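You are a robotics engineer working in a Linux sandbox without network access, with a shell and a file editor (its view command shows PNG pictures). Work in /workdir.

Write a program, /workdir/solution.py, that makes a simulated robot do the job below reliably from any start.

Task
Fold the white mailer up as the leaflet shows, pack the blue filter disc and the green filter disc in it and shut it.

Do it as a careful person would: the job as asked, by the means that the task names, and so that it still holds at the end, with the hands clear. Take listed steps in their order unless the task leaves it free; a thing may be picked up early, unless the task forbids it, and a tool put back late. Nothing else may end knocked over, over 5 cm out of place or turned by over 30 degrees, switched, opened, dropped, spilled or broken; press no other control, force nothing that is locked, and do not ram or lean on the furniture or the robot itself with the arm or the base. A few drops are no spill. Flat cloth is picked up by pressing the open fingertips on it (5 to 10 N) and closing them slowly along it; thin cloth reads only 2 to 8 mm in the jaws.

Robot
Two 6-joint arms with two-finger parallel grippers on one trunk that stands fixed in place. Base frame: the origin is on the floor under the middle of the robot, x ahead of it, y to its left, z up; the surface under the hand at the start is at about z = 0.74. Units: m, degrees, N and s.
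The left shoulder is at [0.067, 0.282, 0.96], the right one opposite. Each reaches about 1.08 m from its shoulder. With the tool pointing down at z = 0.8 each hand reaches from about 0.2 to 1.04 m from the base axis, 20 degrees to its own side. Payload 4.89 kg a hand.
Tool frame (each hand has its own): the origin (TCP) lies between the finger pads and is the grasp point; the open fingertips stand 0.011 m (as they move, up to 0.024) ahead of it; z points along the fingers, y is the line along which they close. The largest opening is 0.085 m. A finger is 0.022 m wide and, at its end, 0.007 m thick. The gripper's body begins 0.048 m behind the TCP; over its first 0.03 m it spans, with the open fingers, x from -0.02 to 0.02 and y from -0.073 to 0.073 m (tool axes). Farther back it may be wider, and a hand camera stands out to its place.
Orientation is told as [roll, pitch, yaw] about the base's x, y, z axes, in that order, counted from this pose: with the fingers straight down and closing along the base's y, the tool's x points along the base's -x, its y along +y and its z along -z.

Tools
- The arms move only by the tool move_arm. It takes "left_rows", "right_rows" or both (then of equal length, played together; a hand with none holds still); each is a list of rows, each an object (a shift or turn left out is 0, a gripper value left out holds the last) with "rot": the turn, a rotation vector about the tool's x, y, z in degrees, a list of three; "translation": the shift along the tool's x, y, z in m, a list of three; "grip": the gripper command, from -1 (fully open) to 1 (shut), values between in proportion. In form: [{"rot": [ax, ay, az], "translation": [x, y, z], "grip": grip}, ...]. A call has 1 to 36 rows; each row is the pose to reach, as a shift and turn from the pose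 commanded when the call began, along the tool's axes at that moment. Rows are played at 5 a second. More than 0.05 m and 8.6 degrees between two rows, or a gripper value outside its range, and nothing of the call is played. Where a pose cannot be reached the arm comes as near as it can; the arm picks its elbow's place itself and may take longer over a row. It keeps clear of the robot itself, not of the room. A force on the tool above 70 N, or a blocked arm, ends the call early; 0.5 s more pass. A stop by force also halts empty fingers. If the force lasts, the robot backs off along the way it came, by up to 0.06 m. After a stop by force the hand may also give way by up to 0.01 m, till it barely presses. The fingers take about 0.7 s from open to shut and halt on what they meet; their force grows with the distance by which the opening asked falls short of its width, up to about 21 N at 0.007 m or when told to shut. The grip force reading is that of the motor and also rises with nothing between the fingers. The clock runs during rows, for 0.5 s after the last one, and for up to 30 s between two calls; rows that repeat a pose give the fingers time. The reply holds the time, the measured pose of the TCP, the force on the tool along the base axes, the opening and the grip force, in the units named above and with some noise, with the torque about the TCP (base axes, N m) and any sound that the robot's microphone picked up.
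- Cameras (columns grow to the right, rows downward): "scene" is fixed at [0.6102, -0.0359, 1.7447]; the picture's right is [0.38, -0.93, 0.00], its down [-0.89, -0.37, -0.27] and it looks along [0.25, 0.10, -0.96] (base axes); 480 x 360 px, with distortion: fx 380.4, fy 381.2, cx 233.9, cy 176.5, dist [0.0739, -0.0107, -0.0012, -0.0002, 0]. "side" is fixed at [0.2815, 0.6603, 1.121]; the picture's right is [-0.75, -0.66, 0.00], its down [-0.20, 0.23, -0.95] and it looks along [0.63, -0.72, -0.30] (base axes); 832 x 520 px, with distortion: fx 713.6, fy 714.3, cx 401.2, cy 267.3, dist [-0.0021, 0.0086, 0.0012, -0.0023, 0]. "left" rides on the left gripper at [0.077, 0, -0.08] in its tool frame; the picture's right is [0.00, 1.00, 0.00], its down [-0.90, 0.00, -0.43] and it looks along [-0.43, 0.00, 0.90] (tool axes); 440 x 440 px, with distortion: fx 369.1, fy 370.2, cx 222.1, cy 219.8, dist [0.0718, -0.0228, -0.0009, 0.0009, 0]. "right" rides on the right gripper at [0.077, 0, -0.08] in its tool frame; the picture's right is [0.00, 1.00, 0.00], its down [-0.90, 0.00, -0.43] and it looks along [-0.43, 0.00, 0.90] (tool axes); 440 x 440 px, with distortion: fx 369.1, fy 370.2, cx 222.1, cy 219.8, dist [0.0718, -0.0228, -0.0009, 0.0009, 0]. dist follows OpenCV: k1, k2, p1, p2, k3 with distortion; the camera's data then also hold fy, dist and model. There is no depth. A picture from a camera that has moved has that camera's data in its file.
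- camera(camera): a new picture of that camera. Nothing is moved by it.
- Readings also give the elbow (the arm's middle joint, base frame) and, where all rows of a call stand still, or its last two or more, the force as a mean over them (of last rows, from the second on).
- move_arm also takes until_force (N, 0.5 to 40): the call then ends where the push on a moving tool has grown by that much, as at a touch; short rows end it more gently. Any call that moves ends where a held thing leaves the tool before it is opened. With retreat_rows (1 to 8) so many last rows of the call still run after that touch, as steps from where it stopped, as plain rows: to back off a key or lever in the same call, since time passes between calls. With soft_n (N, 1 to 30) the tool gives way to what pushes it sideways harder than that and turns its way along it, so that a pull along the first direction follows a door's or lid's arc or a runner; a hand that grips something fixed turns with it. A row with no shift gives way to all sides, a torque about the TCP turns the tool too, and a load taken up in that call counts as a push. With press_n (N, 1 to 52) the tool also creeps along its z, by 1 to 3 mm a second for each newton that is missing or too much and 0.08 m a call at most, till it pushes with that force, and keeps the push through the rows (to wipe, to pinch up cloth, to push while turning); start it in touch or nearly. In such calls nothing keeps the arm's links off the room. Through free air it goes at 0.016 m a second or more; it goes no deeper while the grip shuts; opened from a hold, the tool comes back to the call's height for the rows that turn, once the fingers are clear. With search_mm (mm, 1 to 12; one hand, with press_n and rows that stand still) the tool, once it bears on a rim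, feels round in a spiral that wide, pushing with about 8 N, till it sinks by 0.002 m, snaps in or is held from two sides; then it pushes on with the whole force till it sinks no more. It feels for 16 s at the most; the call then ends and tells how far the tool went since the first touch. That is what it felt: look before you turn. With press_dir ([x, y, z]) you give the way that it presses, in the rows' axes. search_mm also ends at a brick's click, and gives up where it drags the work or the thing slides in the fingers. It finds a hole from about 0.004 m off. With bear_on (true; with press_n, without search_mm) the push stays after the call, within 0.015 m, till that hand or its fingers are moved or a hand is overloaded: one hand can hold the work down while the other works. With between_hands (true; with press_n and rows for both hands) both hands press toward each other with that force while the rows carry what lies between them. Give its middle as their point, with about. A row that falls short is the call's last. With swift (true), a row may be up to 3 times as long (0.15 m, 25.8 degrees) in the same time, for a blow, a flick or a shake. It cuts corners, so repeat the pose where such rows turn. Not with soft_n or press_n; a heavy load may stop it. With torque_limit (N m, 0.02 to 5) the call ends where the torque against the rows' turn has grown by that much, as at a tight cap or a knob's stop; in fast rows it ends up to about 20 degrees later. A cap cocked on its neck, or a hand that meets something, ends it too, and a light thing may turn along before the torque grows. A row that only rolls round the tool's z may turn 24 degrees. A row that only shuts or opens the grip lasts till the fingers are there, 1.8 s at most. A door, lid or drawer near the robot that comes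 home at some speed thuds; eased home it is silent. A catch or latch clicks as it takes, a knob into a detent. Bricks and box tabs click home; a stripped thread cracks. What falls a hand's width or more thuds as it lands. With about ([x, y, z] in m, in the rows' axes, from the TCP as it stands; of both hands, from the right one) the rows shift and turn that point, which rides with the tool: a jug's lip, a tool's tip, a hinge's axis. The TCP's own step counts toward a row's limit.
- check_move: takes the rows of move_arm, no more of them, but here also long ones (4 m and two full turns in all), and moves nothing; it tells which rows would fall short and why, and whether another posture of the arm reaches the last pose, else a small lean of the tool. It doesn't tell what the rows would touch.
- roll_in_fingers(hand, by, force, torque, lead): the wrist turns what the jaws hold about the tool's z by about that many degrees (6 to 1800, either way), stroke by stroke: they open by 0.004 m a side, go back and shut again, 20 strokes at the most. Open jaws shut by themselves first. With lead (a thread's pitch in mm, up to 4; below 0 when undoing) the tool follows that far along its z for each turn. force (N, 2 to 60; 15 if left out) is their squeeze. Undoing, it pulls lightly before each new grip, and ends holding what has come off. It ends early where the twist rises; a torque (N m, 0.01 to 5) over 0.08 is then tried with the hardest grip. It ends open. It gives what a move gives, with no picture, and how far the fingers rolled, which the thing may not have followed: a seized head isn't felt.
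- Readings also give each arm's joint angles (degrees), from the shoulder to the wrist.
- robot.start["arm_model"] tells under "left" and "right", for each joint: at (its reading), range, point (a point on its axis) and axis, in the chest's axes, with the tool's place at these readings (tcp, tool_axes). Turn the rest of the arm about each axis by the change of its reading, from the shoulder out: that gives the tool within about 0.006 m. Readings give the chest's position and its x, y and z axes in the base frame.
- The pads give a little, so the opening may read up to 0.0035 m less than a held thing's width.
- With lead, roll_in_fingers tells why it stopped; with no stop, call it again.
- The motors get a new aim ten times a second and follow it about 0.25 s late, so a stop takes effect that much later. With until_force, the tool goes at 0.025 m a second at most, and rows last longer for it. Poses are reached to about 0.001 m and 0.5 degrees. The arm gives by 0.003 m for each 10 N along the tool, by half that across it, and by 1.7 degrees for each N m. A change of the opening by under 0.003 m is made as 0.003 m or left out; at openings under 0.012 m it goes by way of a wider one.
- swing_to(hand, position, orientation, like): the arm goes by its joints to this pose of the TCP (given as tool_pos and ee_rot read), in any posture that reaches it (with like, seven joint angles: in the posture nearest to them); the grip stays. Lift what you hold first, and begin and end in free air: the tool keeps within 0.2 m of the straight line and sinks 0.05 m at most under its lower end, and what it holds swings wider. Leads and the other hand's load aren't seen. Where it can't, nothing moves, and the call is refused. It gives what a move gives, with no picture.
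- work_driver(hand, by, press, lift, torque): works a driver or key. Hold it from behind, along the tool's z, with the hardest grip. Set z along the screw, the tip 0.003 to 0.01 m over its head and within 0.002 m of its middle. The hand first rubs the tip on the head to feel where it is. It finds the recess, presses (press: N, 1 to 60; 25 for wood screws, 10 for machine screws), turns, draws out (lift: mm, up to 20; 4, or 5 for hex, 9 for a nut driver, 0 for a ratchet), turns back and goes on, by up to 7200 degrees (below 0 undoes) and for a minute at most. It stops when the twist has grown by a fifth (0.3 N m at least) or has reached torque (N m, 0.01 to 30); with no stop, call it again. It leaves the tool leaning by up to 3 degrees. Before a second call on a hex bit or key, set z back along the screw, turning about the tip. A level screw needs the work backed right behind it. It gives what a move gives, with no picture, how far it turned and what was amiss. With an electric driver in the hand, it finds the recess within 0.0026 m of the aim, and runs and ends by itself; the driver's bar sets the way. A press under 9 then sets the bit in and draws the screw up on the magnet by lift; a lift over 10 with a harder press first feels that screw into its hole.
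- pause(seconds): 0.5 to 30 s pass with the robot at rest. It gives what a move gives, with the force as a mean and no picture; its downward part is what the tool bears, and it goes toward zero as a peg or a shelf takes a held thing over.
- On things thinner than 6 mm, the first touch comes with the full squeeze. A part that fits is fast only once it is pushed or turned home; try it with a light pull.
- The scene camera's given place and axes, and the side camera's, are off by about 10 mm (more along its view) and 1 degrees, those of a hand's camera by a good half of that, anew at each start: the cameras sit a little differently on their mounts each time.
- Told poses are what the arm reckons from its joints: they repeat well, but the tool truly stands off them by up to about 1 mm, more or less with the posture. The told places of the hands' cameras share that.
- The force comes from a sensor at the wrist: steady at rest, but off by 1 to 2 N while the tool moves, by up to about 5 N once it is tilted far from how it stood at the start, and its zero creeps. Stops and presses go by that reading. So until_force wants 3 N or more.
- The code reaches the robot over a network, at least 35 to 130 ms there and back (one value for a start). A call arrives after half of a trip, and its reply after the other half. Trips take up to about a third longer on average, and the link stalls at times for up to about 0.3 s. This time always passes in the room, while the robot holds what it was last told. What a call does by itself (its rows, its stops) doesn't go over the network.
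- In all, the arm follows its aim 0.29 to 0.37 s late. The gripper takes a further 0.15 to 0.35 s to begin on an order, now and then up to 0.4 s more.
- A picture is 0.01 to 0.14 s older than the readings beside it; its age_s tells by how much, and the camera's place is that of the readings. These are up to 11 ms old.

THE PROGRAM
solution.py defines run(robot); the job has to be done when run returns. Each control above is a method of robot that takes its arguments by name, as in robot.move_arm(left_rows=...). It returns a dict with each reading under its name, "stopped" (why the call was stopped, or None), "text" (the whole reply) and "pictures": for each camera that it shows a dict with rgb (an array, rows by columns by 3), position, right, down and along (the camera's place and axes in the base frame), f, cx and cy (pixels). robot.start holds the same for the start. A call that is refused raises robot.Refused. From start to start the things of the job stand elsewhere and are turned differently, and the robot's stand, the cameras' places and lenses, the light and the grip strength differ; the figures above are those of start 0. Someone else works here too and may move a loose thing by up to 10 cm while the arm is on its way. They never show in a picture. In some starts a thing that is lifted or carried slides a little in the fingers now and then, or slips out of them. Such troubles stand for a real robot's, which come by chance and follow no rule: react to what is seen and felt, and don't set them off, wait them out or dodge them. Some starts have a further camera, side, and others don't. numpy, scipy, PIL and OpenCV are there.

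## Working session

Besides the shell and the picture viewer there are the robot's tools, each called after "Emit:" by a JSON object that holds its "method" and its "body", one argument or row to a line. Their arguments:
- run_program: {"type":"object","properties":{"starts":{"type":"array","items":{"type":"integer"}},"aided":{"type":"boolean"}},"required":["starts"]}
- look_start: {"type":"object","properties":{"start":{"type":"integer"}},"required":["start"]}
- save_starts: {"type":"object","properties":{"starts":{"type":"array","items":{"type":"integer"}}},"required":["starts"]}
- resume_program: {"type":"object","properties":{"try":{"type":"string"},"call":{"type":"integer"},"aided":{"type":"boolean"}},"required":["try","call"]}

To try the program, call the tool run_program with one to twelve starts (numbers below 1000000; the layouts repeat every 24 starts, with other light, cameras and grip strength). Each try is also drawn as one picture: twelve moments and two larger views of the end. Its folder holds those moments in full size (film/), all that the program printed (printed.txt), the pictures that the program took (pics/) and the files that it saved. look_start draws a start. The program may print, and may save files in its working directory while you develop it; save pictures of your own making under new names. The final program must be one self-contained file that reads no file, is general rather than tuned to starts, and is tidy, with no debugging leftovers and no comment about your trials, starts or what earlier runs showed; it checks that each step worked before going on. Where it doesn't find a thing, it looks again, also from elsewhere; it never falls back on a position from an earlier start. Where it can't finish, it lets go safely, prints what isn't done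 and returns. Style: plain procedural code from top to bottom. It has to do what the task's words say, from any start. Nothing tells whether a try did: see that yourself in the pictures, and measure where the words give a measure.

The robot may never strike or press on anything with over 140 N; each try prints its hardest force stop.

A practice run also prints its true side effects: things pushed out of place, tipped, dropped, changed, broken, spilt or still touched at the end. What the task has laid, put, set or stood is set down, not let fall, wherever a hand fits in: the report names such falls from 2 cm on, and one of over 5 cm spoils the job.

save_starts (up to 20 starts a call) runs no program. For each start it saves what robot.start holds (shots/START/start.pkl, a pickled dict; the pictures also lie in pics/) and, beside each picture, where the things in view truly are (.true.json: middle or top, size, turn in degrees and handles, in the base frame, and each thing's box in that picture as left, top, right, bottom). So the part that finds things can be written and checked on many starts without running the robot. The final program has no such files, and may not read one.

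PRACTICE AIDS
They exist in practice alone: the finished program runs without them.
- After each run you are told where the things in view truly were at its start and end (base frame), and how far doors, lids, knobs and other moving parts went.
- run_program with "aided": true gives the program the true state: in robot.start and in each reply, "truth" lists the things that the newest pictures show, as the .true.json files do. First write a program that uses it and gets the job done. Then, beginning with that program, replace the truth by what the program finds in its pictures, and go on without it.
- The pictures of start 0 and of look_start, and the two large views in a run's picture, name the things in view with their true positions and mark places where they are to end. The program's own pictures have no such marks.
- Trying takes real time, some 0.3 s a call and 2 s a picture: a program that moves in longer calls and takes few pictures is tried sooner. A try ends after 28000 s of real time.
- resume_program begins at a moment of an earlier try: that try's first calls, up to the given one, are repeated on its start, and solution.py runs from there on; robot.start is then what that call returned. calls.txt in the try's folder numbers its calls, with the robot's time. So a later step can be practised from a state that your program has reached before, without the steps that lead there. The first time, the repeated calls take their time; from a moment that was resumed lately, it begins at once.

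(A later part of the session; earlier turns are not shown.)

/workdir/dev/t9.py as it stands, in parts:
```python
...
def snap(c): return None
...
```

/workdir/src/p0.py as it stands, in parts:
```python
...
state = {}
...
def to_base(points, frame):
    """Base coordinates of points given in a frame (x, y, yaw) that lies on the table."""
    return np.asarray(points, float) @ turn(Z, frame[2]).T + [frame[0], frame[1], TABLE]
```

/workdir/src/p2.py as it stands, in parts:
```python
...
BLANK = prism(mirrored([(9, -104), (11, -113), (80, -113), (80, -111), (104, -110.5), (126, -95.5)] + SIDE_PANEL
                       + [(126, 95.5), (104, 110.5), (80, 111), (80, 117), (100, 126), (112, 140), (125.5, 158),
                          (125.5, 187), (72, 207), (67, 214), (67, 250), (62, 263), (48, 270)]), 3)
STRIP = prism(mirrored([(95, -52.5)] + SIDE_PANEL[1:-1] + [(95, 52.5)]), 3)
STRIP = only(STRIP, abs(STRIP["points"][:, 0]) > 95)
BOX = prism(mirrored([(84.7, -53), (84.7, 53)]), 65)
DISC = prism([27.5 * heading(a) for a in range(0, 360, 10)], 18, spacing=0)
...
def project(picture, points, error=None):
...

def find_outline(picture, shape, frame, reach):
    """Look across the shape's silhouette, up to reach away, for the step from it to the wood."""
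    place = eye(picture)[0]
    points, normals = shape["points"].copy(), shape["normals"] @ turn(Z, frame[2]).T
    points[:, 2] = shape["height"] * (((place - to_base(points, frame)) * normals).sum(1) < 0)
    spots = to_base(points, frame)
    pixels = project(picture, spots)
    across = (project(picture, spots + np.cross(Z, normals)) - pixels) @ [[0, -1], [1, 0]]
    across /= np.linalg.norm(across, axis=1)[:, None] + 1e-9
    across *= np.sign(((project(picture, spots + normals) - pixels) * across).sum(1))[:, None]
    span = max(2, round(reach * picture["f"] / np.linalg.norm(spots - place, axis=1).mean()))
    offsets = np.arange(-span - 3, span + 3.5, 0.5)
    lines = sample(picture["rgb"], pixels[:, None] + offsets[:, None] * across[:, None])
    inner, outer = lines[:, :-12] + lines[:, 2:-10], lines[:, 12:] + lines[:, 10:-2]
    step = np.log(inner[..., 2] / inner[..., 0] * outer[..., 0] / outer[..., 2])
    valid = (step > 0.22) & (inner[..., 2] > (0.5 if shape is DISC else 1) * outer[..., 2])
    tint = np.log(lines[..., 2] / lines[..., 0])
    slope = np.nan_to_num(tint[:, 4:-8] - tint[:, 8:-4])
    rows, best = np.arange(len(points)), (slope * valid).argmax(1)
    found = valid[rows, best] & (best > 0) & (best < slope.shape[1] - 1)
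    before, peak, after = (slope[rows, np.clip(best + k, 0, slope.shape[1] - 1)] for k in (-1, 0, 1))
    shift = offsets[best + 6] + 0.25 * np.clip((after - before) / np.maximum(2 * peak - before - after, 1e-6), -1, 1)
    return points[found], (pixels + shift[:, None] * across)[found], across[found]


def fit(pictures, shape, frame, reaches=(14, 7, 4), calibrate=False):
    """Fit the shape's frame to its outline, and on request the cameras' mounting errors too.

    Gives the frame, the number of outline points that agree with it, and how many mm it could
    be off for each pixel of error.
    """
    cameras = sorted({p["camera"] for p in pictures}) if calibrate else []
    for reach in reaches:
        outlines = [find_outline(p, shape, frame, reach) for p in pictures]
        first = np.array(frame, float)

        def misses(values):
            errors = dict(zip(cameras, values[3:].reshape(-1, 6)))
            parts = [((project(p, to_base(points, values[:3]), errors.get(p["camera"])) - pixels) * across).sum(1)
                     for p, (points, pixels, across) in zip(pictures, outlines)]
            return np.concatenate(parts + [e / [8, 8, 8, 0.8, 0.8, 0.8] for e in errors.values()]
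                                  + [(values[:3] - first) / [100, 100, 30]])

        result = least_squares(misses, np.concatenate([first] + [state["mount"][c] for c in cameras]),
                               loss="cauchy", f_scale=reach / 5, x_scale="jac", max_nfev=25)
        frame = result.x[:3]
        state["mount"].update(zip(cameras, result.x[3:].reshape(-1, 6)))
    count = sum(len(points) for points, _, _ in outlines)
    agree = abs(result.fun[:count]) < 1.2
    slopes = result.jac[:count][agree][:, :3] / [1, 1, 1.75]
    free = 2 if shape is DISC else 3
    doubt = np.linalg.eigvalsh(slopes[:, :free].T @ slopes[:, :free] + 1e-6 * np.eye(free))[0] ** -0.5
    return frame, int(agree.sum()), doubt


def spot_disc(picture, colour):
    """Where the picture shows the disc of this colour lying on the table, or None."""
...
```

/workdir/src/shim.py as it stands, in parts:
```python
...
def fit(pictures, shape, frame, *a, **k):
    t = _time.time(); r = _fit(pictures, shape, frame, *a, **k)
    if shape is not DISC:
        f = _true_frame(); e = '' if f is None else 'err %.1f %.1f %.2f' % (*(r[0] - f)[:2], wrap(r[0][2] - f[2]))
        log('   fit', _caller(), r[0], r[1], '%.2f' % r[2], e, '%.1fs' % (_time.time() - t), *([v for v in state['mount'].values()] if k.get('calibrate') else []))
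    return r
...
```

View /workdir/runs/031_start0/film.png

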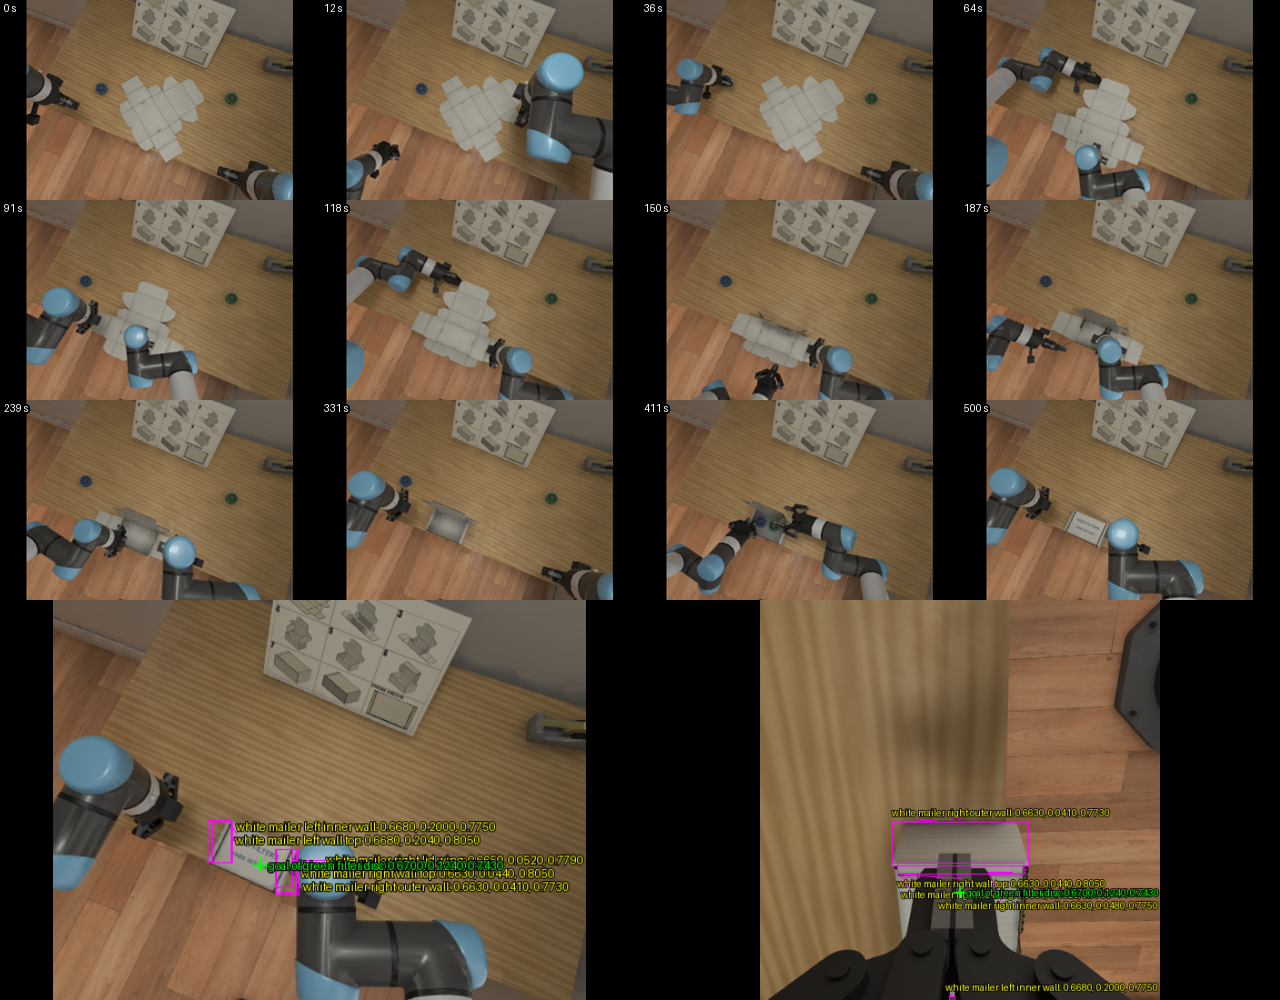

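```bash
cd /workdir/runs; for s in 14 20; do echo "--- $s"; grep -v "^  *File\|^  *\^\|^    " 031_start$s/log.txt | tail -9 | cut -c1-330; done; for s in 0 12 14 20; do echo "-- $s"; grep "^==" 031_start$s/log.txt | tail -1| cut -c1-300; grep "fit look" 031_start$s/log.txt | awk '{print $(NF-6),$(NF-5),$(NF-3),$(NF-2),$(NF-1)}' | tr '\n' ';'; echo; done
```

```text
--- 14
163 roll_side_wall:841 t304 R[80 1 24] F[-1 -1 19] w9.6 | off -0.8 -0.3 0.0 t0 RIW=100 RWT=80 ['heard: click'] 
164 roll_side_wall:841 t306 R[79 1 24] F[1 -5 32] w9.6 |  BW=88  
165 roll_side_wall:842 t306 R[79 1 24] F[-6 -0 5] w9.6 |  RIW=98 RWT=83  
166 free_front_wall:803 t309 L[-42 -52 34] F[1 0 0] w40.0 |   
167 free_front_wall:804 t311 L[-160 -10 175] F[0 0 -0] w0.0 |   
168 roll_side_wall:828 t315 L[-230 -98 74] F[2 2 1] w72.5 |  ["left hand out of reach, approached as far as the arm can: row 13 (row 13: the arm would meet the robot's body;"] 
Traceback (most recent call last):
<run_path>.Unfinished: a hand could not reach its place

--- 20
254 crease_wing:944 t492 L[-42 50 116] F[0 -2 0] w11.1 |  LLW=168 L=-4  
255 crease_wing:945 t495 L[-140 45 116] F[-0 -1 0] w64.5 |  LLW=91 L=-1  
256 crease_wing:946 t498 L[-190 -0 160] F[-0 1 1] w64.5 |   
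257 shut_lid:979 t502 L[-9 66 197] F[0 0 -0] w39.6 |   
258 shut_lid:981 t504 L[-11 52 163] F[1 1 0] w39.6 |  L=2 TF=64  
259 shut_lid:982 t505 L[-11 53 162] F[-1 1 1] w39.6 |  ['left hand out of reach, approached as far as the arm can: row 1 (row 1: joint 3 at its end (1 is at the should'] 
Traceback (most recent call last):
<run_path>.Unfinished: a hand could not reach its place

-- 0
== 10 [667.2 124.  -92.8] edge 620.0192456534589 off 0.1 -1.2 0.8 t0 LBE=90 LFE=89 LIW=95 LLW=89 LOW=90 LWT=84 RBE=90 RFE=89 RIW=95 RLW=89 ROW=90 RWT=84 blue:-44,9,11 t0 green:19,15,11 t0
86 0.23 -2.1 -1.5 -0.01;84 0.22 -2.5 -1.5 -0.01;89 0.28 -2.6 -1.0 0.37;80 0.29 -2.3 -0.9 0.26;106 0.22 -2.4 -1.6 0.52;112 0.30 -2.5 -1.0 0.36;76 0.31 0.7 -0.0 -0.94;78 0.33 0.7 0.4 -1.13;72 0.38 0.7 0.3 -1.09;81 0.36 0.9 0.3 -0.87;65 0.36 1.2 0.0 -0.80;
-- 12
== 10 [666.4 119.5 -89.1] edge 619.9192456534588 off -0.7 4.6 0.1 t0 LBE=90 LFE=89 LIW=96 LLW=89 LOW=90 LWT=84 RBE=90 RFE=89 RIW=95 RLW=91 ROW=90 RWT=84 blue:-43,3,12 t0 green:21,20,12 t0
87 0.25 -1.8 0.8 0.43;88 0.23 -2.0 1.0 0.45;100 0.28 -1.9 0.4 0.71;117 0.24 -1.7 -0.5 0.20;114 0.26 -2.0 0.7 0.34;115 0.25 -2.1 -0.3 0.15;61 0.69 1.4 -0.3 0.31;64 0.40 1.4 -0.4 0.34;65 0.44 1.4 -0.6 0.23;66 0.38 1.7 -0.5 0.99;76 0.26 -4.6 -0.8 -0.06;
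-- 14
== 6 [604.1  71.1 268.4] edge 570.1192456534588 off -0.8 -0.1 -0.4 t0 LBE=86 LFE=87 RBE=86 RFE=86 blue:690,410,9 t0 green:667,-366,9 t0
88 0.20 0.1 -0.3 0.09;86 0.19 -0.0 -0.3 0.10;101 0.20 -0.3 -0.8 0.62;113 0.20 0.1 -0.6 0.43;111 0.21 0.2 -0.1 0.62;113 0.20 0.1 -0.9 0.45;
-- 20
== 9 [731.  116.9 -90.5] edge 670.5192456534589 off 0.2 -3.0 0.5 t0 LBE=89 LFE=90 LIW=98 LOW=90 LWT=81 RFE=90 RIW=97 RLW=90 ROW=90 RWT=82 blue:-42,1,12 t0 green:17,15,12 t0
89 0.20 -0.0 1.1 0.08;96 0.24 -0.0 0.6 -0.12;101 0.21 0.2 1.6 0.20;113 0.20 0.1 1.5 0.20;122 0.29 0.3 0.2 0.46;113 0.24 -0.1 1.0 0.34;60 0.38 3.4 0.3 -0.29;65 0.39 3.5 0.5 -0.21;59 0.39 3.6 0.2 -0.41;64 0.32 3.0 0.2 -0.49;
```

```bash
cd /workdir/runs; for s in 0 12; do echo "--- $s"; sed -n '/^== 7/,/^== 8/p' 031_start$s/log.txt | grep -v "stand_by\|look:" | cut -c1-170; done; ls 031_start20/pics | head -100 | tr '\n' ' '; ls 031_start20; cat 031_start20/pics/$(ls 031_start20/pics | grep json | tail -2 | head -1) | head -c 700
```

```text
--- 0
== 7 [677.1 122.  -90.9] edge 620.0192456534589 off -0.0 -0.7 0.9 t0 LBE=89 LFE=90 LIW=96 LOW=90 LWT=84 RFE=89 RIW=95 ROW=90 RWT=84 blue:806,410,9 t0 green:983,-280,9 t0
178 pick_disc:478 t334 L[-282 63 171] F[0 1 -1] w85.2 |   
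   disc blue left [805.1 407.5] err [-0.9 -2.5]
180 pick_disc:478 t336 L[-286 106 55] F[-0 1 -0] w85.2 |   
   disc blue left [800.1 407.5] err [-5.9 -2.5]
182 pick_disc:485 t337 L[-288 118 26] F[-0 1 -1] w85.2 |   
183 pick_disc:486 t338 L[-287 118 7] F[0 2 -1] w85.2 |   
184 pick_disc:487 t341 L[-287 118 7] F[-0 1 -1] w54.8 |  blue:806,408,9 t0  
185 pick_disc:488 t342 L[-288 118 23] F[-0 1 -2] w54.8 |  blue:806,408,25 t0  
186 carry:494 t346 L[-7 3 26] F[0 1 -1] w54.8 |  blue:-9,9,28 t0  
187 set_down:501 t348 L[-8 7 10] F[-1 1 -0] w54.8 |  blue:-10,14,12 t0 ['stopped in row 5 (left hand): the force on the tool changed by as much as was asked; the commande
188 set_down:505 t349 L[-9 7 11] F[0 2 -2] w54.8 |   
189 set_down:506 t351 L[-9 7 12] F[-0 1 -1] w61.6 |   
190 pack_disc:879 t352 L[-7 -1 34] F[-0 2 -1] w61.6 |   
191 push_disc_aside:891 t354 L[27 27 12] F[1 1 -0] w0.0 |   
192 push_disc_aside:893 t357 L[-5 8 12] F[0 2 -1] w0.0 |  blue:-44,9,12 t0  
193 push_disc_aside:894 t358 L[2 -22 100] F[-0 1 -2] w0.0 |   
198 pick_disc:478 t368 R[396 254 171] F[-1 1 -0] w84.8 |   
   disc green right [ 984.1 -277.7] err [1.1 2.3]
200 pick_disc:478 t370 R[394 297 55] F[-1 1 -1] w84.8 |   
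   disc green right [ 981.9 -276.9] err [-1.1  3.1]
202 pick_disc:485 t371 R[393 313 26] F[-1 1 -1] w84.8 |   
203 pick_disc:486 t373 R[393 312 6] F[-1 1 -0] w84.8 |   
204 pick_disc:487 t375 R[393 313 7] F[-1 1 -1] w54.4 |  green:984,-277,9 t0  
205 pick_disc:488 t376 R[393 313 22] F[-1 1 -1] w54.4 |  green:983,-277,24 t0  
206 carry:494 t382 R[17 10 28] F[-1 1 -1] w54.4 |  green:16,10,30 t0  
207 set_down:501 t384 R[19 15 10] F[-2 1 0] w54.4 |  green:18,16,12 t0 ['stopped in row 6 (right hand): the force on the tool changed by as much as was asked; the command
208 set_down:505 t385 R[19 14 11] F[-1 1 -1] w54.4 |   
209 set_down:506 t387 R[19 14 12] F[-1 1 -1] w61.6 |   
210 pack_disc:879 t388 R[15 8 34] F[-1 1 -1] w61.6 |  blue:-46,9,12 t0  
211 pack:902 t389 R[3 -14 99] F[-1 1 -1] w61.6 |   
== 8 [677.1 122.3 -91.1] edge 620.0192456534589 off 0.3 -0.7 1.1 t0 LFE=89 LIW=96 LOW=90 LWT=84 RBE=89 RFE=89 RIW=95 ROW=90 RWT=84 blue:-46,9,12 t0 green:19,15,12 t0
--- 12
== 7 [676.7 121.7 -89.7] edge 619.9192456534588 off -0.3 -1.4 -0.3 t0 LBE=89 LFE=90 LIW=96 LOW=90 LWT=83 RFE=89 RIW=95 ROW=90 RWT=84 blue:802,411,9 t0 green:978,-349,9 t0
173 pick_disc:478 t332 L[-288 65 170] F[1 0 0] w85.2 |   
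   disc blue left [801.6 407.7] err [-0.4 -3.3]
175 pick_disc:478 t334 L[-285 109 56] F[1 0 0] w85.2 |   
   disc blue left [801.  406.9] err [-1.  -4.1]
177 pick_disc:485 t335 L[-284 126 26] F[1 -0 1] w85.2 |   
178 pick_disc:486 t337 L[-285 126 7] F[0 -0 1] w85.2 |   
179 pick_disc:487 t339 L[-285 126 7] F[3 1 1] w54.8 |  blue:802,407,9 t0  
180 pick_disc:488 t340 L[-285 126 22] F[1 0 -0] w54.8 |  blue:802,407,25 t0  
181 carry:494 t344 L[-8 3 25] F[2 0 -0] w54.8 |  blue:-8,4,28 t0  
182 set_down:501 t346 L[-9 7 10] F[1 -1 -0] w54.8 |  blue:-9,9,12 t0 ['stopped in row 5 (left hand): the force on the tool changed by as much as was asked; the commanded 
183 set_down:505 t347 L[-9 6 10] F[1 -1 0] w54.8 |   
184 set_down:506 t349 L[-9 6 12] F[1 -1 0] w61.6 |   
185 pack_disc:879 t350 L[-7 -1 34] F[1 -0 0] w61.6 |   
186 push_disc_aside:891 t352 L[27 28 13] F[1 -0 1] w0.0 |   
187 push_disc_aside:893 t355 L[-4 8 12] F[1 0 1] w0.0 |  blue:-43,3,12 t0  
188 push_disc_aside:894 t356 L[2 -22 101] F[1 -1 -0] w0.0 |   
193 pick_disc:478 t367 R[468 238 171] F[-0 0 1] w85.2 |   
   disc green right [ 979.8 -347.9] err [1.8 1.1]
195 pick_disc:478 t368 R[470 283 55] F[-0 0 1] w85.2 |   
   disc green right [ 974.2 -346.5] err [-3.8  2.5]
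197 pick_disc:485 t369 R[470 295 26] F[-1 0 1] w85.2 |   
198 pick_disc:486 t371 R[471 295 7] F[-0 0 1] w85.2 |   
199 pick_disc:487 t373 R[470 294 7] F[-1 0 3] w54.8 |  green:978,-347,9 t0  
200 pick_disc:488 t374 R[469 294 23] F[-0 0 0] w54.8 |  green:978,-347,24 t0  
201 carry:494 t380 R[16 11 26] F[-0 1 0] w54.4 |  green:18,16,28 t1  
202 set_down:501 t382 R[19 15 10] F[0 0 1] w54.4 |  green:20,19,12 t0 ['stopped in row 5 (right hand): the force on the tool changed by as much as was asked; the commande
203 set_down:505 t383 R[18 15 11] F[0 0 0] w54.4 |   
204 set_down:506 t385 R[18 14 13] F[0 0 1] w61.2 |   
205 pack_disc:879 t386 R[15 7 34] F[-0 0 1] w61.2 |   
206 pack:902 t387 R[2 -13 100] F[0 0 1] w61.2 |   
== 8 [676.8 121.4 -89.8] edge 619.9192456534588 off -0.6 -1.4 -0.2 t0 LFE=90 LIW=96 LOW=90 LWT=83 RBE=89 RFE=89 RIW=95 ROW=90 RWT=84 blue:-44,3,12 t0 green:21,19,12 t0
000_left.json 000_left.png 000_right.json 000_right.png 000_scene.json 000_scene.png 000_side.json 000_side.png 001_scene.json 001_scene.png 003_left.json 003_left.png 004_right.json 004_right.png 007_left.json 007_left.png 008_right.json 008_right.png 009_scene.json 009_scene.png 021_left.json 021_left.png 023_left.json 023_left.png 040_scene.json 040_scene.png 041_right.json 041_right.png 044_scene.json 044_scene.png 045_left.json 045_left.png 046_right.json 046_right.png 050_scene.json 050_scene.png 051_left.json 051_left.png 052_right.json 052_right.png 055_scene.json 055_scene.png 056_left.json 056_left.png 057_right.json 057_right.png 061_scene.json 061_scene.png 062_left.json 062_left.png 063_right.json 063_right.png 080_left.json 080_left.png 081_right.json 081_right.png 094_left.json 094_left.png 095_right.json 095_right.png 114_left.json 114_left.png 115_right.json 115_right.png 131_left.json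 131_left.png 132_right.json 132_right.png 148_left.json 148_left.png 149_right.json 149_right.png 165_left.json 165_left.png 166_right.json 166_right.png 220_left.json 220_left.png 221_right.json 221_right.png 225_left.json 225_left.png 227_left.json 227_left.png 242_left.json 242_left.png 243_right.json 243_right.png 246_right.json 246_right.png 248_right.json 248_right.png 262_left.json 262_left.png 263_right.json 263_right.png 278_left.json 278_left.png 279_right.json 279_right.png calls.txt
film
film.png
log.txt
pics
printed.txt
solution.py
state_109.pkl
state_123.pkl
state_137.pkl
state_187.pkl
state_225.pkl
state_240.pkl
state_53.pkl
state_67.pkl
state_78.pkl
state_94.pkl
{"position": [0.7235, 0.3529, 1.019], "right": [1.0, -0.0013, -0.001], "down": [-0.0007, -0.9052, 0.4248], "along": [-0.0015, -0.4248, -0.9052], "f": 369.1, "cx": 222.1, "cy": 219.8, "fy": 370.2, "dist": [0.0718, -0.0228, -0.0009, 0.0009, 0], "model": "radial", "age_s": 0.039}
```

```bash
cd /workdir; cat > dev/ov.py <<'E'
"""overlay helpers on run pictures"""
import glob,json,pickle,sys
for f in sorted(glob.glob('/workdir/src/p[0-9].py')): exec(open(f).read())
from PIL import Image
np.set_printoptions(precision=1,suppress=True,linewidth=200)
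class Fake:
    def camera(s,camera): return {'pictures':{camera:s.pic}}
def load_state(run,k=-1):
    F=sorted(glob.glob(f'/workdir/runs/{run}/state_*.pkl'),key=lambda f:int(f.split('_')[-1][:-4])); state.update(pickle.load(open(F[k],'rb'))); state['robot']=Fake()
def pic(run,name):
    d=json.load(open(f'/workdir/runs/{run}/pics/{name}.json')); d['rgb']=np.array(Image.open(f'/workdir/runs/{run}/pics/{name}.png').convert('RGB'))
    state['robot'].pic=d; p=snap(name.split('_')[1]); p['raw']=d['rgb']; return p
def draw(p,shape=None,frame=None,reach=4,k=1.0,lines=()):
    im=cv2.resize(p['raw'][...,::-1],None,fx=k,fy=k,interpolation=cv2.INTER_CUBIC).copy()
    def P(q): return tuple(np.int32((q+.5)*k-.5))
    if shape is not None:
        pts,pix,ac=find_outline(p,shape,frame,reach)
        for z in (0,shape['height']):
            for q in project(p,to_base(shape['points']+z*Z,frame)): cv2.circle(im,P(q),0,(255,0,0),-1)
        for q in pix: cv2.circle(im,P(q),1,(0,0,255),-1)
    for L in lines:
        for q in project(p,L): cv2.circle(im,P(q),0,(0,255,0),-1)
    return im
def out(ims,cols=3,path='/workdir/pics/a.png'):
    h=max(i.shape[0] for i in ims); w=max(i.shape[1] for i in ims)
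    ims=[cv2.copyMakeBorder(i,0,h-i.shape[0],0,w-i.shape[1],0) for i in ims]; ims+=[ims[0]*0]*(-len(ims)%cols)
    cv2.imwrite(path,np.vstack([np.hstack(ims[i:i+cols]) for i in range(0,len(ims),cols)]))
E
ls runs/031_start0/pics | grep png | tail -22 | tr '\n' ' '; grep "fit survey" runs/031_start*/log.txt | cut -c1-300
```

```text
103_left.png 104_right.png 120_left.png 122_right.png 138_left.png 139_right.png 154_left.png 155_right.png 209_left.png 210_right.png 214_left.png 216_left.png 231_left.png 232_right.png 236_right.png 238_right.png 251_left.png 252_right.png 267_left.png 268_right.png 299_left.png 300_right.png runs/031_start0/log.txt:   fit survey:404 [ 759.6   47.9 -127.6] 1263 0.12 err -1.3 -0.9 -0.00 0.5s [-4.8 20.3 23.4 -0.2  0.8  0.5] [-3.3 -2.4  5.7  0.  -0.2  0.1] [ 6.5 -3.6  4.1 -0.2 -0.3 -0.2]
runs/031_start12/log.txt:   fit survey:404 [ 757.  -160.1  -47.2] 1233 0.11 err 0.0 -0.0 0.58 0.5s [ 2.  32.2 20.3  0.9 -0.3 -1. ] [-2.8  1.6 -2.5  0.7  0.9 -0.2] [-4.4  2.4  5.2  0.1 -0.5 -0.9]
runs/031_start14/log.txt:   fit survey:404 [ 851.1 -139.1   95. ] 1153 0.13 err -0.1 -0.4 0.07 0.4s [ 0.5 -1.4 29.6  0.1 -0.   0.5] [-4.2  5.   2.5 -0.3 -0.1 -0.3] [ 0.3  3.1  4.4  0.5  0.1 -0.9]
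runs/031_start20/log.txt:   fit survey:404 [869.8 -32.6  79.5] 1274 0.12 err -0.0 0.5 -0.00 0.4s [-3.3 -0.4  8.2 -0.9 -0.2 -0.4] [-2.9 -0.7  5.4 -0.3 -0.5  0.4] [-1.9 -0.8  6.   0.5 -0.1 -0.8]
```

```bash
cd /workdir; cat > /tmp/a.py <<'E'
exec(open('/workdir/dev/ov.py').read())
r='031_start0'; load_state(r)
ims=[]
for n,sh,f in (('214_left',DISC,(806,410,0)),('216_left',DISC,(806,410,0)),('154_left',STRIP,(648,70,-90)),('209_left',BOX,(677.1,122,-90.9)),('252_right',BOX,(677.1,122,-90.9)),('299_left',BOX,(667,124,-92))):
    p=pic(r,n); f=np.array(f,float)
    if sh is STRIP: f=fit([p],sh,f)[0]
    ims.append(draw(p,sh,f,k=1.1))
out(ims)
E
python /tmp/a.py
```

```text
(no output)
```

View /workdir/pics/a.png

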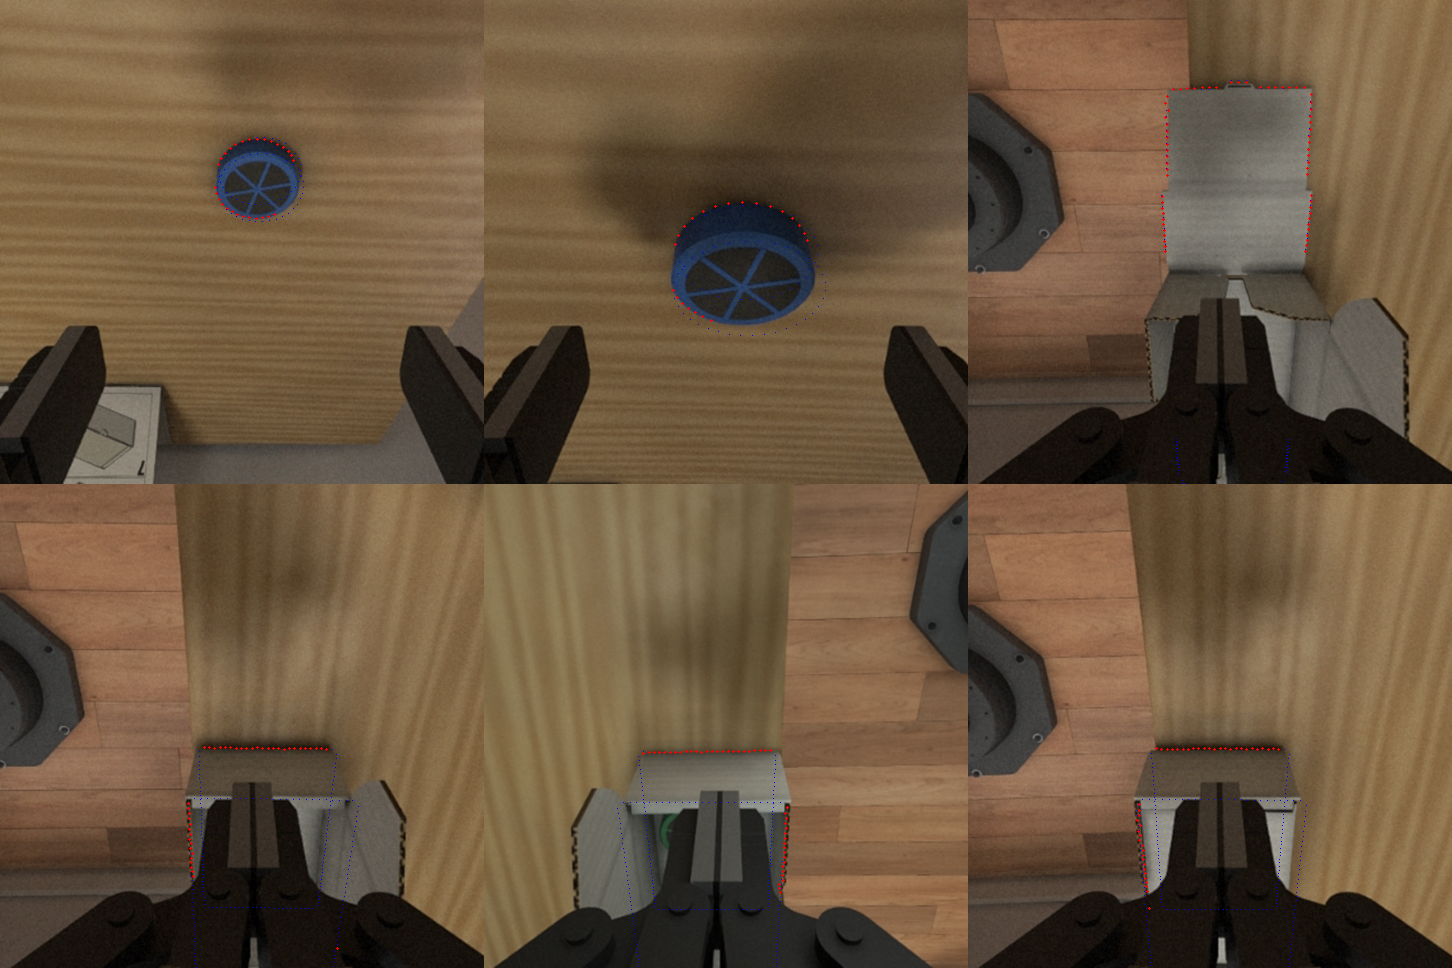

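```bash
cd /workdir; for s in 0 12 14 20; do ls runs/031_start$s/pics | grep png | sed 's/.png//' | head -34 | tr '\n' ' '; echo; grep "disc .* \(left\|right\)\|fit locate" runs/031_start$s/log.txt | cut -c1-90 | sed -n '9,16p'; done
```

```text
000_left 000_right 000_scene 000_side 001_scene 003_left 004_right 007_left 008_right 009_scene 021_left 023_left 039_scene 040_right 043_scene 044_left 045_right 049_scene 050_left 051_right 068_left 069_right 082_left 083_right 103_left 104_right 120_left 122_right 138_left 139_right 154_left 155_right 209_left 210_right 
   disc blue left [797.  320.3] err [-1.  -1.7]
   disc blue left [792.9 319.8] err [-5.1 -2.2]
   disc blue right None err None
   disc green right None err None
   fit locate_blank:612 [ 758.6   48.2 -127.9] 261 0.24 err -2.1 -0.7 -0.23 0.0s
   fit locate_blank:612 [647.9  69.5 -90. ] 338 0.19 err -1.0 -0.5 -0.01 0.0s
   disc blue left None err None
   disc green left None err None
000_left 000_right 000_scene 000_side 001_scene 003_left 004_right 007_left 008_right 009_scene 021_left 023_left 040_scene 041_left 042_right 046_scene 047_left 048_right 065_left 066_right 079_left 080_right 098_left 099_right 116_left 117_right 133_left 134_right 150_left 151_right 205_left 206_right 209_left 211_left 
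   disc blue left [805.3 143.5] err [-0.7 -3.5]
   disc blue left [804.2 142.8] err [-1.8 -4.2]
   fit locate_blank:612 [ 758.1 -161.8  -47.1] 270 0.10 err 1.1 -1.7 0.65 0.0s
   fit locate_blank:612 [647.7  68.1 -89.6] 374 0.16 err 0.1 -2.3 0.62 0.0s
   disc blue left None err None
   disc green left None err None
   disc blue right None err None
   disc green right None err None
000_left 000_right 000_scene 000_side 001_scene 003_left 004_right 007_left 008_right 009_scene 020_left 023_left 040_scene 041_left 042_right 046_scene 047_left 048_right 051_scene 052_left 053_right 057_scene 058_left 059_right 062_scene 063_left 064_right 068_scene 069_left 070_right 086_left 087_right 100_left 101_right 
   disc blue left [677.1  77.8] err [ 1.1 -0.2]
   disc blue left [675.8  78. ] err [-0.2  0. ]
   fit locate_blank:612 [ 852.  -138.8   95.1] 311 0.12 err 0.8 -0.1 0.21 0.0s
   fit locate_blank:612 [756.8  88.5 109.7] 400 0.18 err 0.9 -0.2 0.24 0.0s
   disc blue left [690.3 405.8] err [ 0.3 -4.2]
   disc green left None err None
   disc blue right None err None
   disc green right None err None
000_left 000_right 000_scene 000_side 001_scene 003_left 004_right 007_left 008_right 009_scene 021_left 023_left 040_scene 041_right 044_scene 045_left 046_right 050_scene 051_left 052_right 055_scene 056_left 057_right 061_scene 062_left 063_right 080_left 081_right 094_left 095_right 114_left 115_right 131_left 132_right 
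   disc blue left [878.8 249.5] err [0.8 0.5]
   disc blue left [877.7 249.5] err [-0.3  0.5]
   disc blue right None err None
   disc green right None err None
   fit locate_blank:612 [870.2 -32.4  79.6] 282 0.19 err 0.4 0.9 0.11 0.0s
   fit locate_blank:612 [788.1  19.3 -18.7] 460 0.12 err 1.0 -0.1 0.15 0.0s
   disc blue left None err None
   disc green left None err None
```

```bash
cd /workdir; cat > /tmp/a.py <<'E'
exec(open('/workdir/dev/ov.py').read())
D={'031_start0':((761,49,-128),['044_left','045_right'],[('021_left','blue',798,322),('023_left','blue',798,322),('216_left','blue',806,410),('238_right','green',983,-280)]),
'031_start12':((757,-160,-48),['041_left','042_right'],[('021_left','blue',806,147),('023_left','blue',806,147),('211_left','blue',802,411),(None,'green',978,-349)]),
'031_start14':((851,-139,95),['041_left','042_right'],[('020_left','blue',676,78),('023_left','blue',676,78)]),
'031_start20':((870,-33,80),['045_left','046_right'],[('021_left','blue',878,249),('023_left','blue',878,249),('248_right','green',967,-303)])}
src=open('/workdir/src/p2.py').read(); fo=src[src.index('def find_outline'):src.index('def fit(')]
for top in (0,1):
  if top: exec(fo.replace('''shape["height"] * (((place - to_base(points, frame)) * normals).sum(1) < 0)''','''np.where(((place - to_base(points, frame)) * normals).sum(1) < 0, shape["height"], 3 * (shape is not DISC))'''))
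  for low in (0,1):
    print('top',top,'low',low)
    for r,(f,lows,discs) in D.items():
        load_state(r); state['mount']={k:np.zeros(6) for k in state['mount']}
        P=[pic(r,n) for n in ['003_left','004_right','007_left','008_right','009_scene']+lows*low]
        fr,c,_=fit(P,BLANK,np.array(f,float),(30,14,7,4,3),calibrate=True); e=[]
        for n,col,x,y in discs:
            if n is None: n=[g.split('/')[-1][:-4] for g in sorted(glob.glob(f'/workdir/runs/{r}/pics/*_right.png'))][-4]
            d=spot_disc(pic(r,n),col); e.append(None if d is None else d-(x,y))
        print('  ',r,fr-f,c,*e,state['mount']['left'],state['mount']['right'])
E
python /tmp/a.py
```

```text
top 0 low 0
   031_start0 [-1.5 -1.1  0.4] 1262 [-1.1 -1.8] [-5.3 -2.2] [-5.8 -2.3] [-1.   3.1] [-3.3 -2.6  5.7 -0.  -0.2  0.1] [ 6.6 -3.5  4.  -0.2 -0.3 -0.2]
   031_start12 [ 0.  -0.1  0.8] 1237 [-0.7 -3.5] [-1.9 -4.1] [-1.1 -4. ] [-3.8  2.5] [-2.8  1.5 -2.5  0.7  0.8 -0.2] [-4.5  2.4  5.3  0.1 -0.5 -0.9]
   031_start14 [ 0.1 -0.1 -0. ] 1156 [ 1.  -0.3] [-0.3 -0.1] [-4.3  4.9  2.5 -0.3 -0.1 -0.3] [ 0.1  3.3  4.4  0.5  0.1 -0.9]
   031_start20 [-0.2  0.4 -0.5] 1263 [0.9 0.4] [-0.3  0.5] [-0.1  1.1] [-2.9 -0.6  5.4 -0.3 -0.5  0.4] [-1.9 -0.7  6.   0.5 -0.1 -0.8]
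top 0 low 1
   031_start0 [-1.3 -1.3  0.4] 1308 [-0.4 -1.4] [-3.8 -1.9] [-4.3 -2. ] [-1.4 -0.3] [-2.9 -1.6  5.6  0.1 -0.3  0.1] [ 1.9 -3.8  4.3 -0.3  0.1 -0.1]
   031_start12 [0.2 0.2 0.8] 1308 [-1.2 -1.9] [-2.6 -1.9] [-2.  -1.6] [-0.3  0.9] [ 0.4  0.7 -2.5  0.6  0.5 -0.3] [-5.9  4.8  5.   0.3 -0.3 -0.9]
   031_start14 [-0.   0.5  0.1] 1215 [-0.2 -0.4] [-2.  -0.2] [-4.2  3.3  2.3 -0.4 -0.1 -0.4] [ 2.7  1.5  3.8  0.3 -0.1 -1. ]
   031_start20 [-0.2  0.4 -0.5] 1307 [0.7 0.6] [-0.5  0.6] [-0.4  1.7] [-2.7 -0.9  5.4 -0.3 -0.6  0.4] [-1.1 -1.1  5.8  0.4 -0.2 -0.8]
top 1 low 0
   031_start0 [-1.5 -1.2  0.3] 1231 [ 0.4 -2.3] [-2.2 -3.3] [-2.7 -3.1] [0.7 3.6] [-4.5 -0.4  5.7  0.2 -0.1  0.3] [ 7.2 -2.1  4.  -0.1 -0.4 -0.1]
   031_start12 [-0.2 -1.7  0.8] 1243 [ 0.3 -7.5] [-0.1 -9.6] [ 0.7 -9.4] [-3.2  2.9] [-10.1   3.   -3.5   0.8   1.5   0.1] [-3.8  3.3  3.9  0.3 -0.5 -0.9]
   031_start14 [0.2 0.4 0. ] 1122 [ 2.6 -0.5] [ 2.1 -0.4] [-4.9  7.4  2.8 -0.  -0.  -0.3] [-2.   8.7  4.4  1.   0.3 -1.1]
   031_start20 [-0.1  0.3 -0.5] 1251 [2.3 0.2] [1.8 0. ] [4.4 1.6] [-3.5  1.4  5.5 -0.1 -0.5  0.4] [-1.   3.1  5.6  0.9 -0.2 -0.9]
top 1 low 1
   031_start0 [-1.5 -1.7  0.3] 1289 [ 0.5 -2.2] [-2.9 -3.1] [-2.9 -3.1] [-0.5  0.4] [-4.5 -0.8  6.3  0.1 -0.1  0.3] [ 2.8 -2.9  4.7 -0.2  0.   0.1]
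   031_start12 [-0.   0.4  0.9] 1274 [-0.7 -2.5] [-1.9 -2.7] [-1.2 -2.4] [0.3 2. ] [-0.7  1.6 -2.1  0.7  0.6 -0.3] [-4.4  5.7  5.   0.4 -0.5 -1.1]
   031_start14 [0.1 1.2 0.2] 1165 [ 0.8 -0.6] [-0.5 -0.5] [-4.9  4.8  2.7 -0.3 -0.  -0.5] [ 4.3  3.1  3.2  0.5 -0.3 -1.1]
   031_start20 [-0.1 -0.  -0.6] 1299 [3. 1.] [2.9 1.1] [0.4 2.1] [-1.9  2.5  5.5 -0.  -0.7  0.5] [-0.2 -0.5  6.   0.5 -0.3 -0.7]
```

```bash
cd /workdir/runs; for s in 0 20; do echo "--- $s"; grep "roll_side_wall:8\(37\|41\|42\)\|free_side\|draw_box" 031_start$s/log.txt | cut -d' ' -f1,4- | cut -c1-120 | awk '!/w3[0-9]\.|w2[0-9]\.|w1[2-9]\./ || /off/' ; done; echo; sed -n '/^== 9/,/^== 10/p' 031_start0/log.txt | grep "shut_lid\|unpinch" | cut -c1-150
```

```text
--- 0
143 R[74 -0 27] F[-5 1 -1] w22.4 | off 0.4 0.4 -0.4 t1  
144 R[77 0 30] F[-7 -0 -1] w18.8 | off 1.4 0.6 -0.4 t2 RIW=83 RWT=84  
145 R[81 0 31] F[-6 0 -2] w9.2 |  RIW=110 RWT=70  
146 R[80 0 28] F[-4 -2 12] w9.2 | off -0.2 0.8 0.0 t2  
147 R[80 2 26] F[-2 -1 22] w9.6 | off -0.4 0.4 0.4 t0 RIW=100 RWT=80 ['heard: click'] 
148 R[80 2 22] F[-3 -1 25] w9.6 |  BW=88 RIW=97 RWT=83  
149 R[80 2 22] F[-4 -2 5] w9.6 |   
157 L[-70 -0 22] F[2 1 -1] w30.8 | off 1.0 1.1 0.0 t0 LIW=57  
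159 L[-74 0 27] F[4 1 -1] w22.8 | off -0.3 1.1 0.0 t0 LWT=97  
160 L[-77 -0 31] F[7 2 -2] w18.4 | off -2.0 0.9 0.0 t1 LIW=85 LWT=82  
161 L[-81 0 31] F[6 1 -4] w9.2 | off -1.0 1.3 0.0 t1 LIW=110 LWT=70  
162 L[-80 1 27] F[3 -1 9] w9.2 | off -0.3 1.3 0.0 t0  
163 L[-80 1 26] F[2 -4 22] w9.6 |  LIW=99 LWT=81 ['heard: click'] 
164 L[-80 2 20] F[2 -2 23] w9.6 |  LWT=83  
165 L[-80 2 20] F[4 1 2] w9.6 |  LIW=97  
166 R[80 2 23] F[-1 1 -1] w36.4 | off -1.4 1.6 -0.4 t0  
168 R[160 -11 175] F[-0 -0 -1] w0.0 |   
169 L[-132 36 21] F[1 0 2] w9.6 | off -51.7 35.3 -0.5 t0  
170 L[-82 2 20] F[0 -2 8] w9.6 | off -1.7 1.3 -0.5 t0  
173 L[-161 -10 175] F[0 -0 -0] w0.0 |   
--- 20
152 R[72 -0 25] F[-1 -1 0] w31.2 | off 0.8 -0.3 0.0 t1 RIW=68 RWT=88 ['stopped in row 1 (right hand): the held thing lef
155 R[78 -0 29] F[1 0 -4] w17.1 | off 1.8 0.3 0.0 t2 RIW=91 RWT=79  
156 R[80 0 31] F[3 1 -5] w9.6 | off 1.0 0.3 0.0 t3 RIW=111 RWT=69  
157 R[80 -0 25] F[2 -1 3] w9.3 | off 0.0 0.3 0.0 t2  
158 R[80 1 23] F[6 -3 22] w9.6 | off -0.4 0.1 0.4 t0 RIW=99 RWT=81 ['heard: click'] 
159 R[80 1 23] F[4 -3 10] w9.6 |   
168 L[-73 0 23] F[-4 1 -0] w25.5 | off -0.7 1.1 -0.3 t0 LIW=60  
169 L[-75 -1 26] F[-3 2 -0] w21.6 | off -0.7 0.6 -0.0 t1 LIW=74 LWT=90  
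170 L[-77 0 30] F[-3 0 -5] w17.1 | off -1.7 1.1 -0.3 t3 LIW=92 LWT=78  
171 L[-81 -0 30] F[-3 0 -6] w9.6 | off -2.0 1.1 0.0 t2 LIW=109 LWT=71  
172 L[-80 0 24] F[-6 1 -1] w9.3 | off -0.3 1.5 0.0 t0  
173 L[-80 0 23] F[-12 -5 21] w9.3 |   
174 L[-80 1 23] F[-13 -9 31] w9.6 |   
175 L[-80 1 22] F[-14 -11 38] w9.6 |  LIW=100 LWT=80 ['heard: click'] 
176 L[-80 1 22] F[-10 -4 6] w9.6 |   
177 R[79 0 19] F[0 -1 1] w36.3 | off 3.1 2.9 -0.3 t0 RIW=97  
179 R[161 -10 175] F[-0 -0 -0] w0.0 | off 3.0 2.9 -0.2 t1 BW=89  
180 L[-126 35 22] F[1 -1 4] w9.6 | off -45.7 36.1 -0.4 t1  
181 L[-76 2 22] F[2 -0 9] w9.6 | off 4.0 2.2 -0.1 t1  
182 L[-76 1 24] F[0 1 1] w36.3 | off 3.3 2.1 -0.4 t0  
184 L[-159 -10 176] F[1 1 -0] w0.0 |   

246 shut_lid:979 t474 L[-10 64 197] F[0 -1 0] w39.6 |   
247 shut_lid:981 t476 L[-10 55 164] F[0 -3 2] w39.6 |  TF=64  
248 shut_lid:982 t480 L[-11 8 126] F[0 -1 4] w40.4 | off -1.5 -2.3 0.7 t0 BW=91 L=20 TF=118 blue:-45,9,12 t0  
249 unpinch_side_wall:920 t481 R[79 0 44] F[-2 1 4] w9.6 |   
250 unpinch_side_wall:921 t483 R[79 0 44] F[-1 3 -2] w19.6 |   
251 unpinch_side_wall:922 t486 R[190 -90 137] F[-1 2 -1] w19.6 | off -1.2 -6.7 0.5 t0 L=16 TF=124 blue:-46,8,12 t0 green:18,15,12 t0  
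252 shut_lid:984 t491 L[-9 -22 82] F[0 -0 5] w39.2 |  L=61 TF=127  
253 shut_lid:985 t494 L[-10 -34 69] F[1 0 6] w38.8 | off -1.4 -10.2 -0.4 t0 L=92 TF=88 blue:-44,9,12 t0 green:19,16,12 t0  
254 shut_lid:986 t495 L[-10 -35 96] F[1 -2 1] w38.4 |   
255 shut_lid:987 t496 L[-10 -35 156] F[1 -1 0] w38.4 |   
```

```bash
cd /workdir; grep -c "left the tool" runs/031_start*/log.txt; grep -h "left the tool" runs/031_start*/log.txt | cut -c1-150; grep -h "crease_flap:95[4-6]" runs/031_start*/log.txt | cut -c1-120; sed -n '/^== 9/,/^== 10/p' runs/031_start12/log.txt | grep "shut_lid\|unpinch" | cut -c1-150; cat runs/031_start20/printed.txt | head -5; head -c 600 runs/031_start20/calls.txt
```

```text
runs/031_start0/log.txt:0
runs/031_start12/log.txt:1
runs/031_start14/log.txt:0
runs/031_start20/log.txt:1
248 shut_lid:985 t492 L[-10 -34 77] F[-2 -2 0] w39.2 | off 0.2 -6.0 0.0 t0 L=83 TF=96 blue:-43,3,12 t0 green:21,20,12 t0 ['stopped in row 9 (left hand
152 roll_side_wall:837 t290 R[72 -0 25] F[-1 -1 0] w31.2 | off 0.8 -0.3 0.0 t1 RIW=68 RWT=88 ['stopped in row 1 (right hand): the held thing left the 
234 crease_flap:954 t442 L[-130 60 227] F[2 2 2] w50.0 |   
235 crease_flap:955 t444 L[-45 58 205] F[2 2 1] w50.0 |   
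236 crease_flap:956 t445 L[-45 59 203] F[1 2 1] w10.0 |  TF=1  
229 crease_flap:954 t441 L[-131 59 227] F[-3 -5 -1] w50.4 |   
230 crease_flap:955 t442 L[-44 58 204] F[-3 -4 -1] w50.4 |   
231 crease_flap:956 t444 L[-45 59 204] F[-3 -4 -2] w10.4 |  TF=1  
245 crease_flap:954 t468 L[-131 59 228] F[-2 -2 0] w50.4 |   
246 crease_flap:955 t470 L[-44 58 203] F[-1 -1 0] w50.1 |   
247 crease_flap:956 t472 L[-45 59 204] F[-1 -2 0] w10.5 |  TF=1  
241 shut_lid:979 t474 L[-10 65 197] F[-2 -2 -3] w39.2 |   
242 shut_lid:981 t475 L[-9 55 163] F[-2 -2 -1] w39.6 |  TF=65  
243 shut_lid:982 t478 L[-11 9 126] F[-2 -0 -1] w40.8 |  L=18 TF=118  
244 unpinch_side_wall:920 t479 R[80 1 44] F[-2 0 8] w9.6 |   
245 unpinch_side_wall:921 t481 R[80 1 44] F[0 0 1] w19.6 |   
246 unpinch_side_wall:922 t484 R[190 -90 138] F[-0 0 1] w19.6 |   
247 shut_lid:984 t489 L[-10 -22 81] F[-0 1 3] w41.2 |  L=62  
248 shut_lid:985 t492 L[-10 -34 77] F[-2 -2 0] w39.2 | off 0.2 -6.0 0.0 t0 L=83 TF=96 blue:-43,3,12 t0 green:21,20,12 t0 ['stopped in row 9 (left hand
249 shut_lid:985 t493 L[-10 -35 70] F[-2 -1 2] w39.2 |  FW=89 L=90 TF=89  
250 shut_lid:986 t495 L[-10 -36 99] F[-1 -2 -3] w39.2 |   
251 shut_lid:987 t496 L[-10 -36 159] F[-2 -1 -3] w39.2 |   
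^^^^
  File "solution.py", line 154, in work
    return play({hand: [on_mailer(hand, pose) for pose in poses]}, **options)
  File "solution.py", line 122, in play
    need(not short, "a hand could not reach its place")
1 0.1 s camera
2 2.4 s move_arm
3 2.5 s camera
4 2.6 s camera
5 5.5 s move_arm
6 5.6 s camera
7 5.7 s camera
8 5.8 s camera
9 10.0 s move_arm
10 12.1 s move_arm
11 19.2 s move_arm
12 20.2 s move_arm
13 21.1 s move_arm
14 22.7 s move_arm
15 26.1 s move_arm
16 28.0 s move_arm
17 28.1 s camera
18 29.5 s move_arm
19 29.6 s camera
20 30.7 s move_arm
21 32.2 s move_arm
22 34.9 s move_arm
23 35.9 s move_arm
24 38.0 s move_arm
25 39.8 s move_arm
26 40.8 s move_arm
27 42.5 s move_arm
28 43.5 s move_arm
29 46.2 s move_arm
30 47.5 s move_arm
31 48.9 s move_arm
32 49.0 s camera
33 49.0 s camera
34 52.0 s 
```

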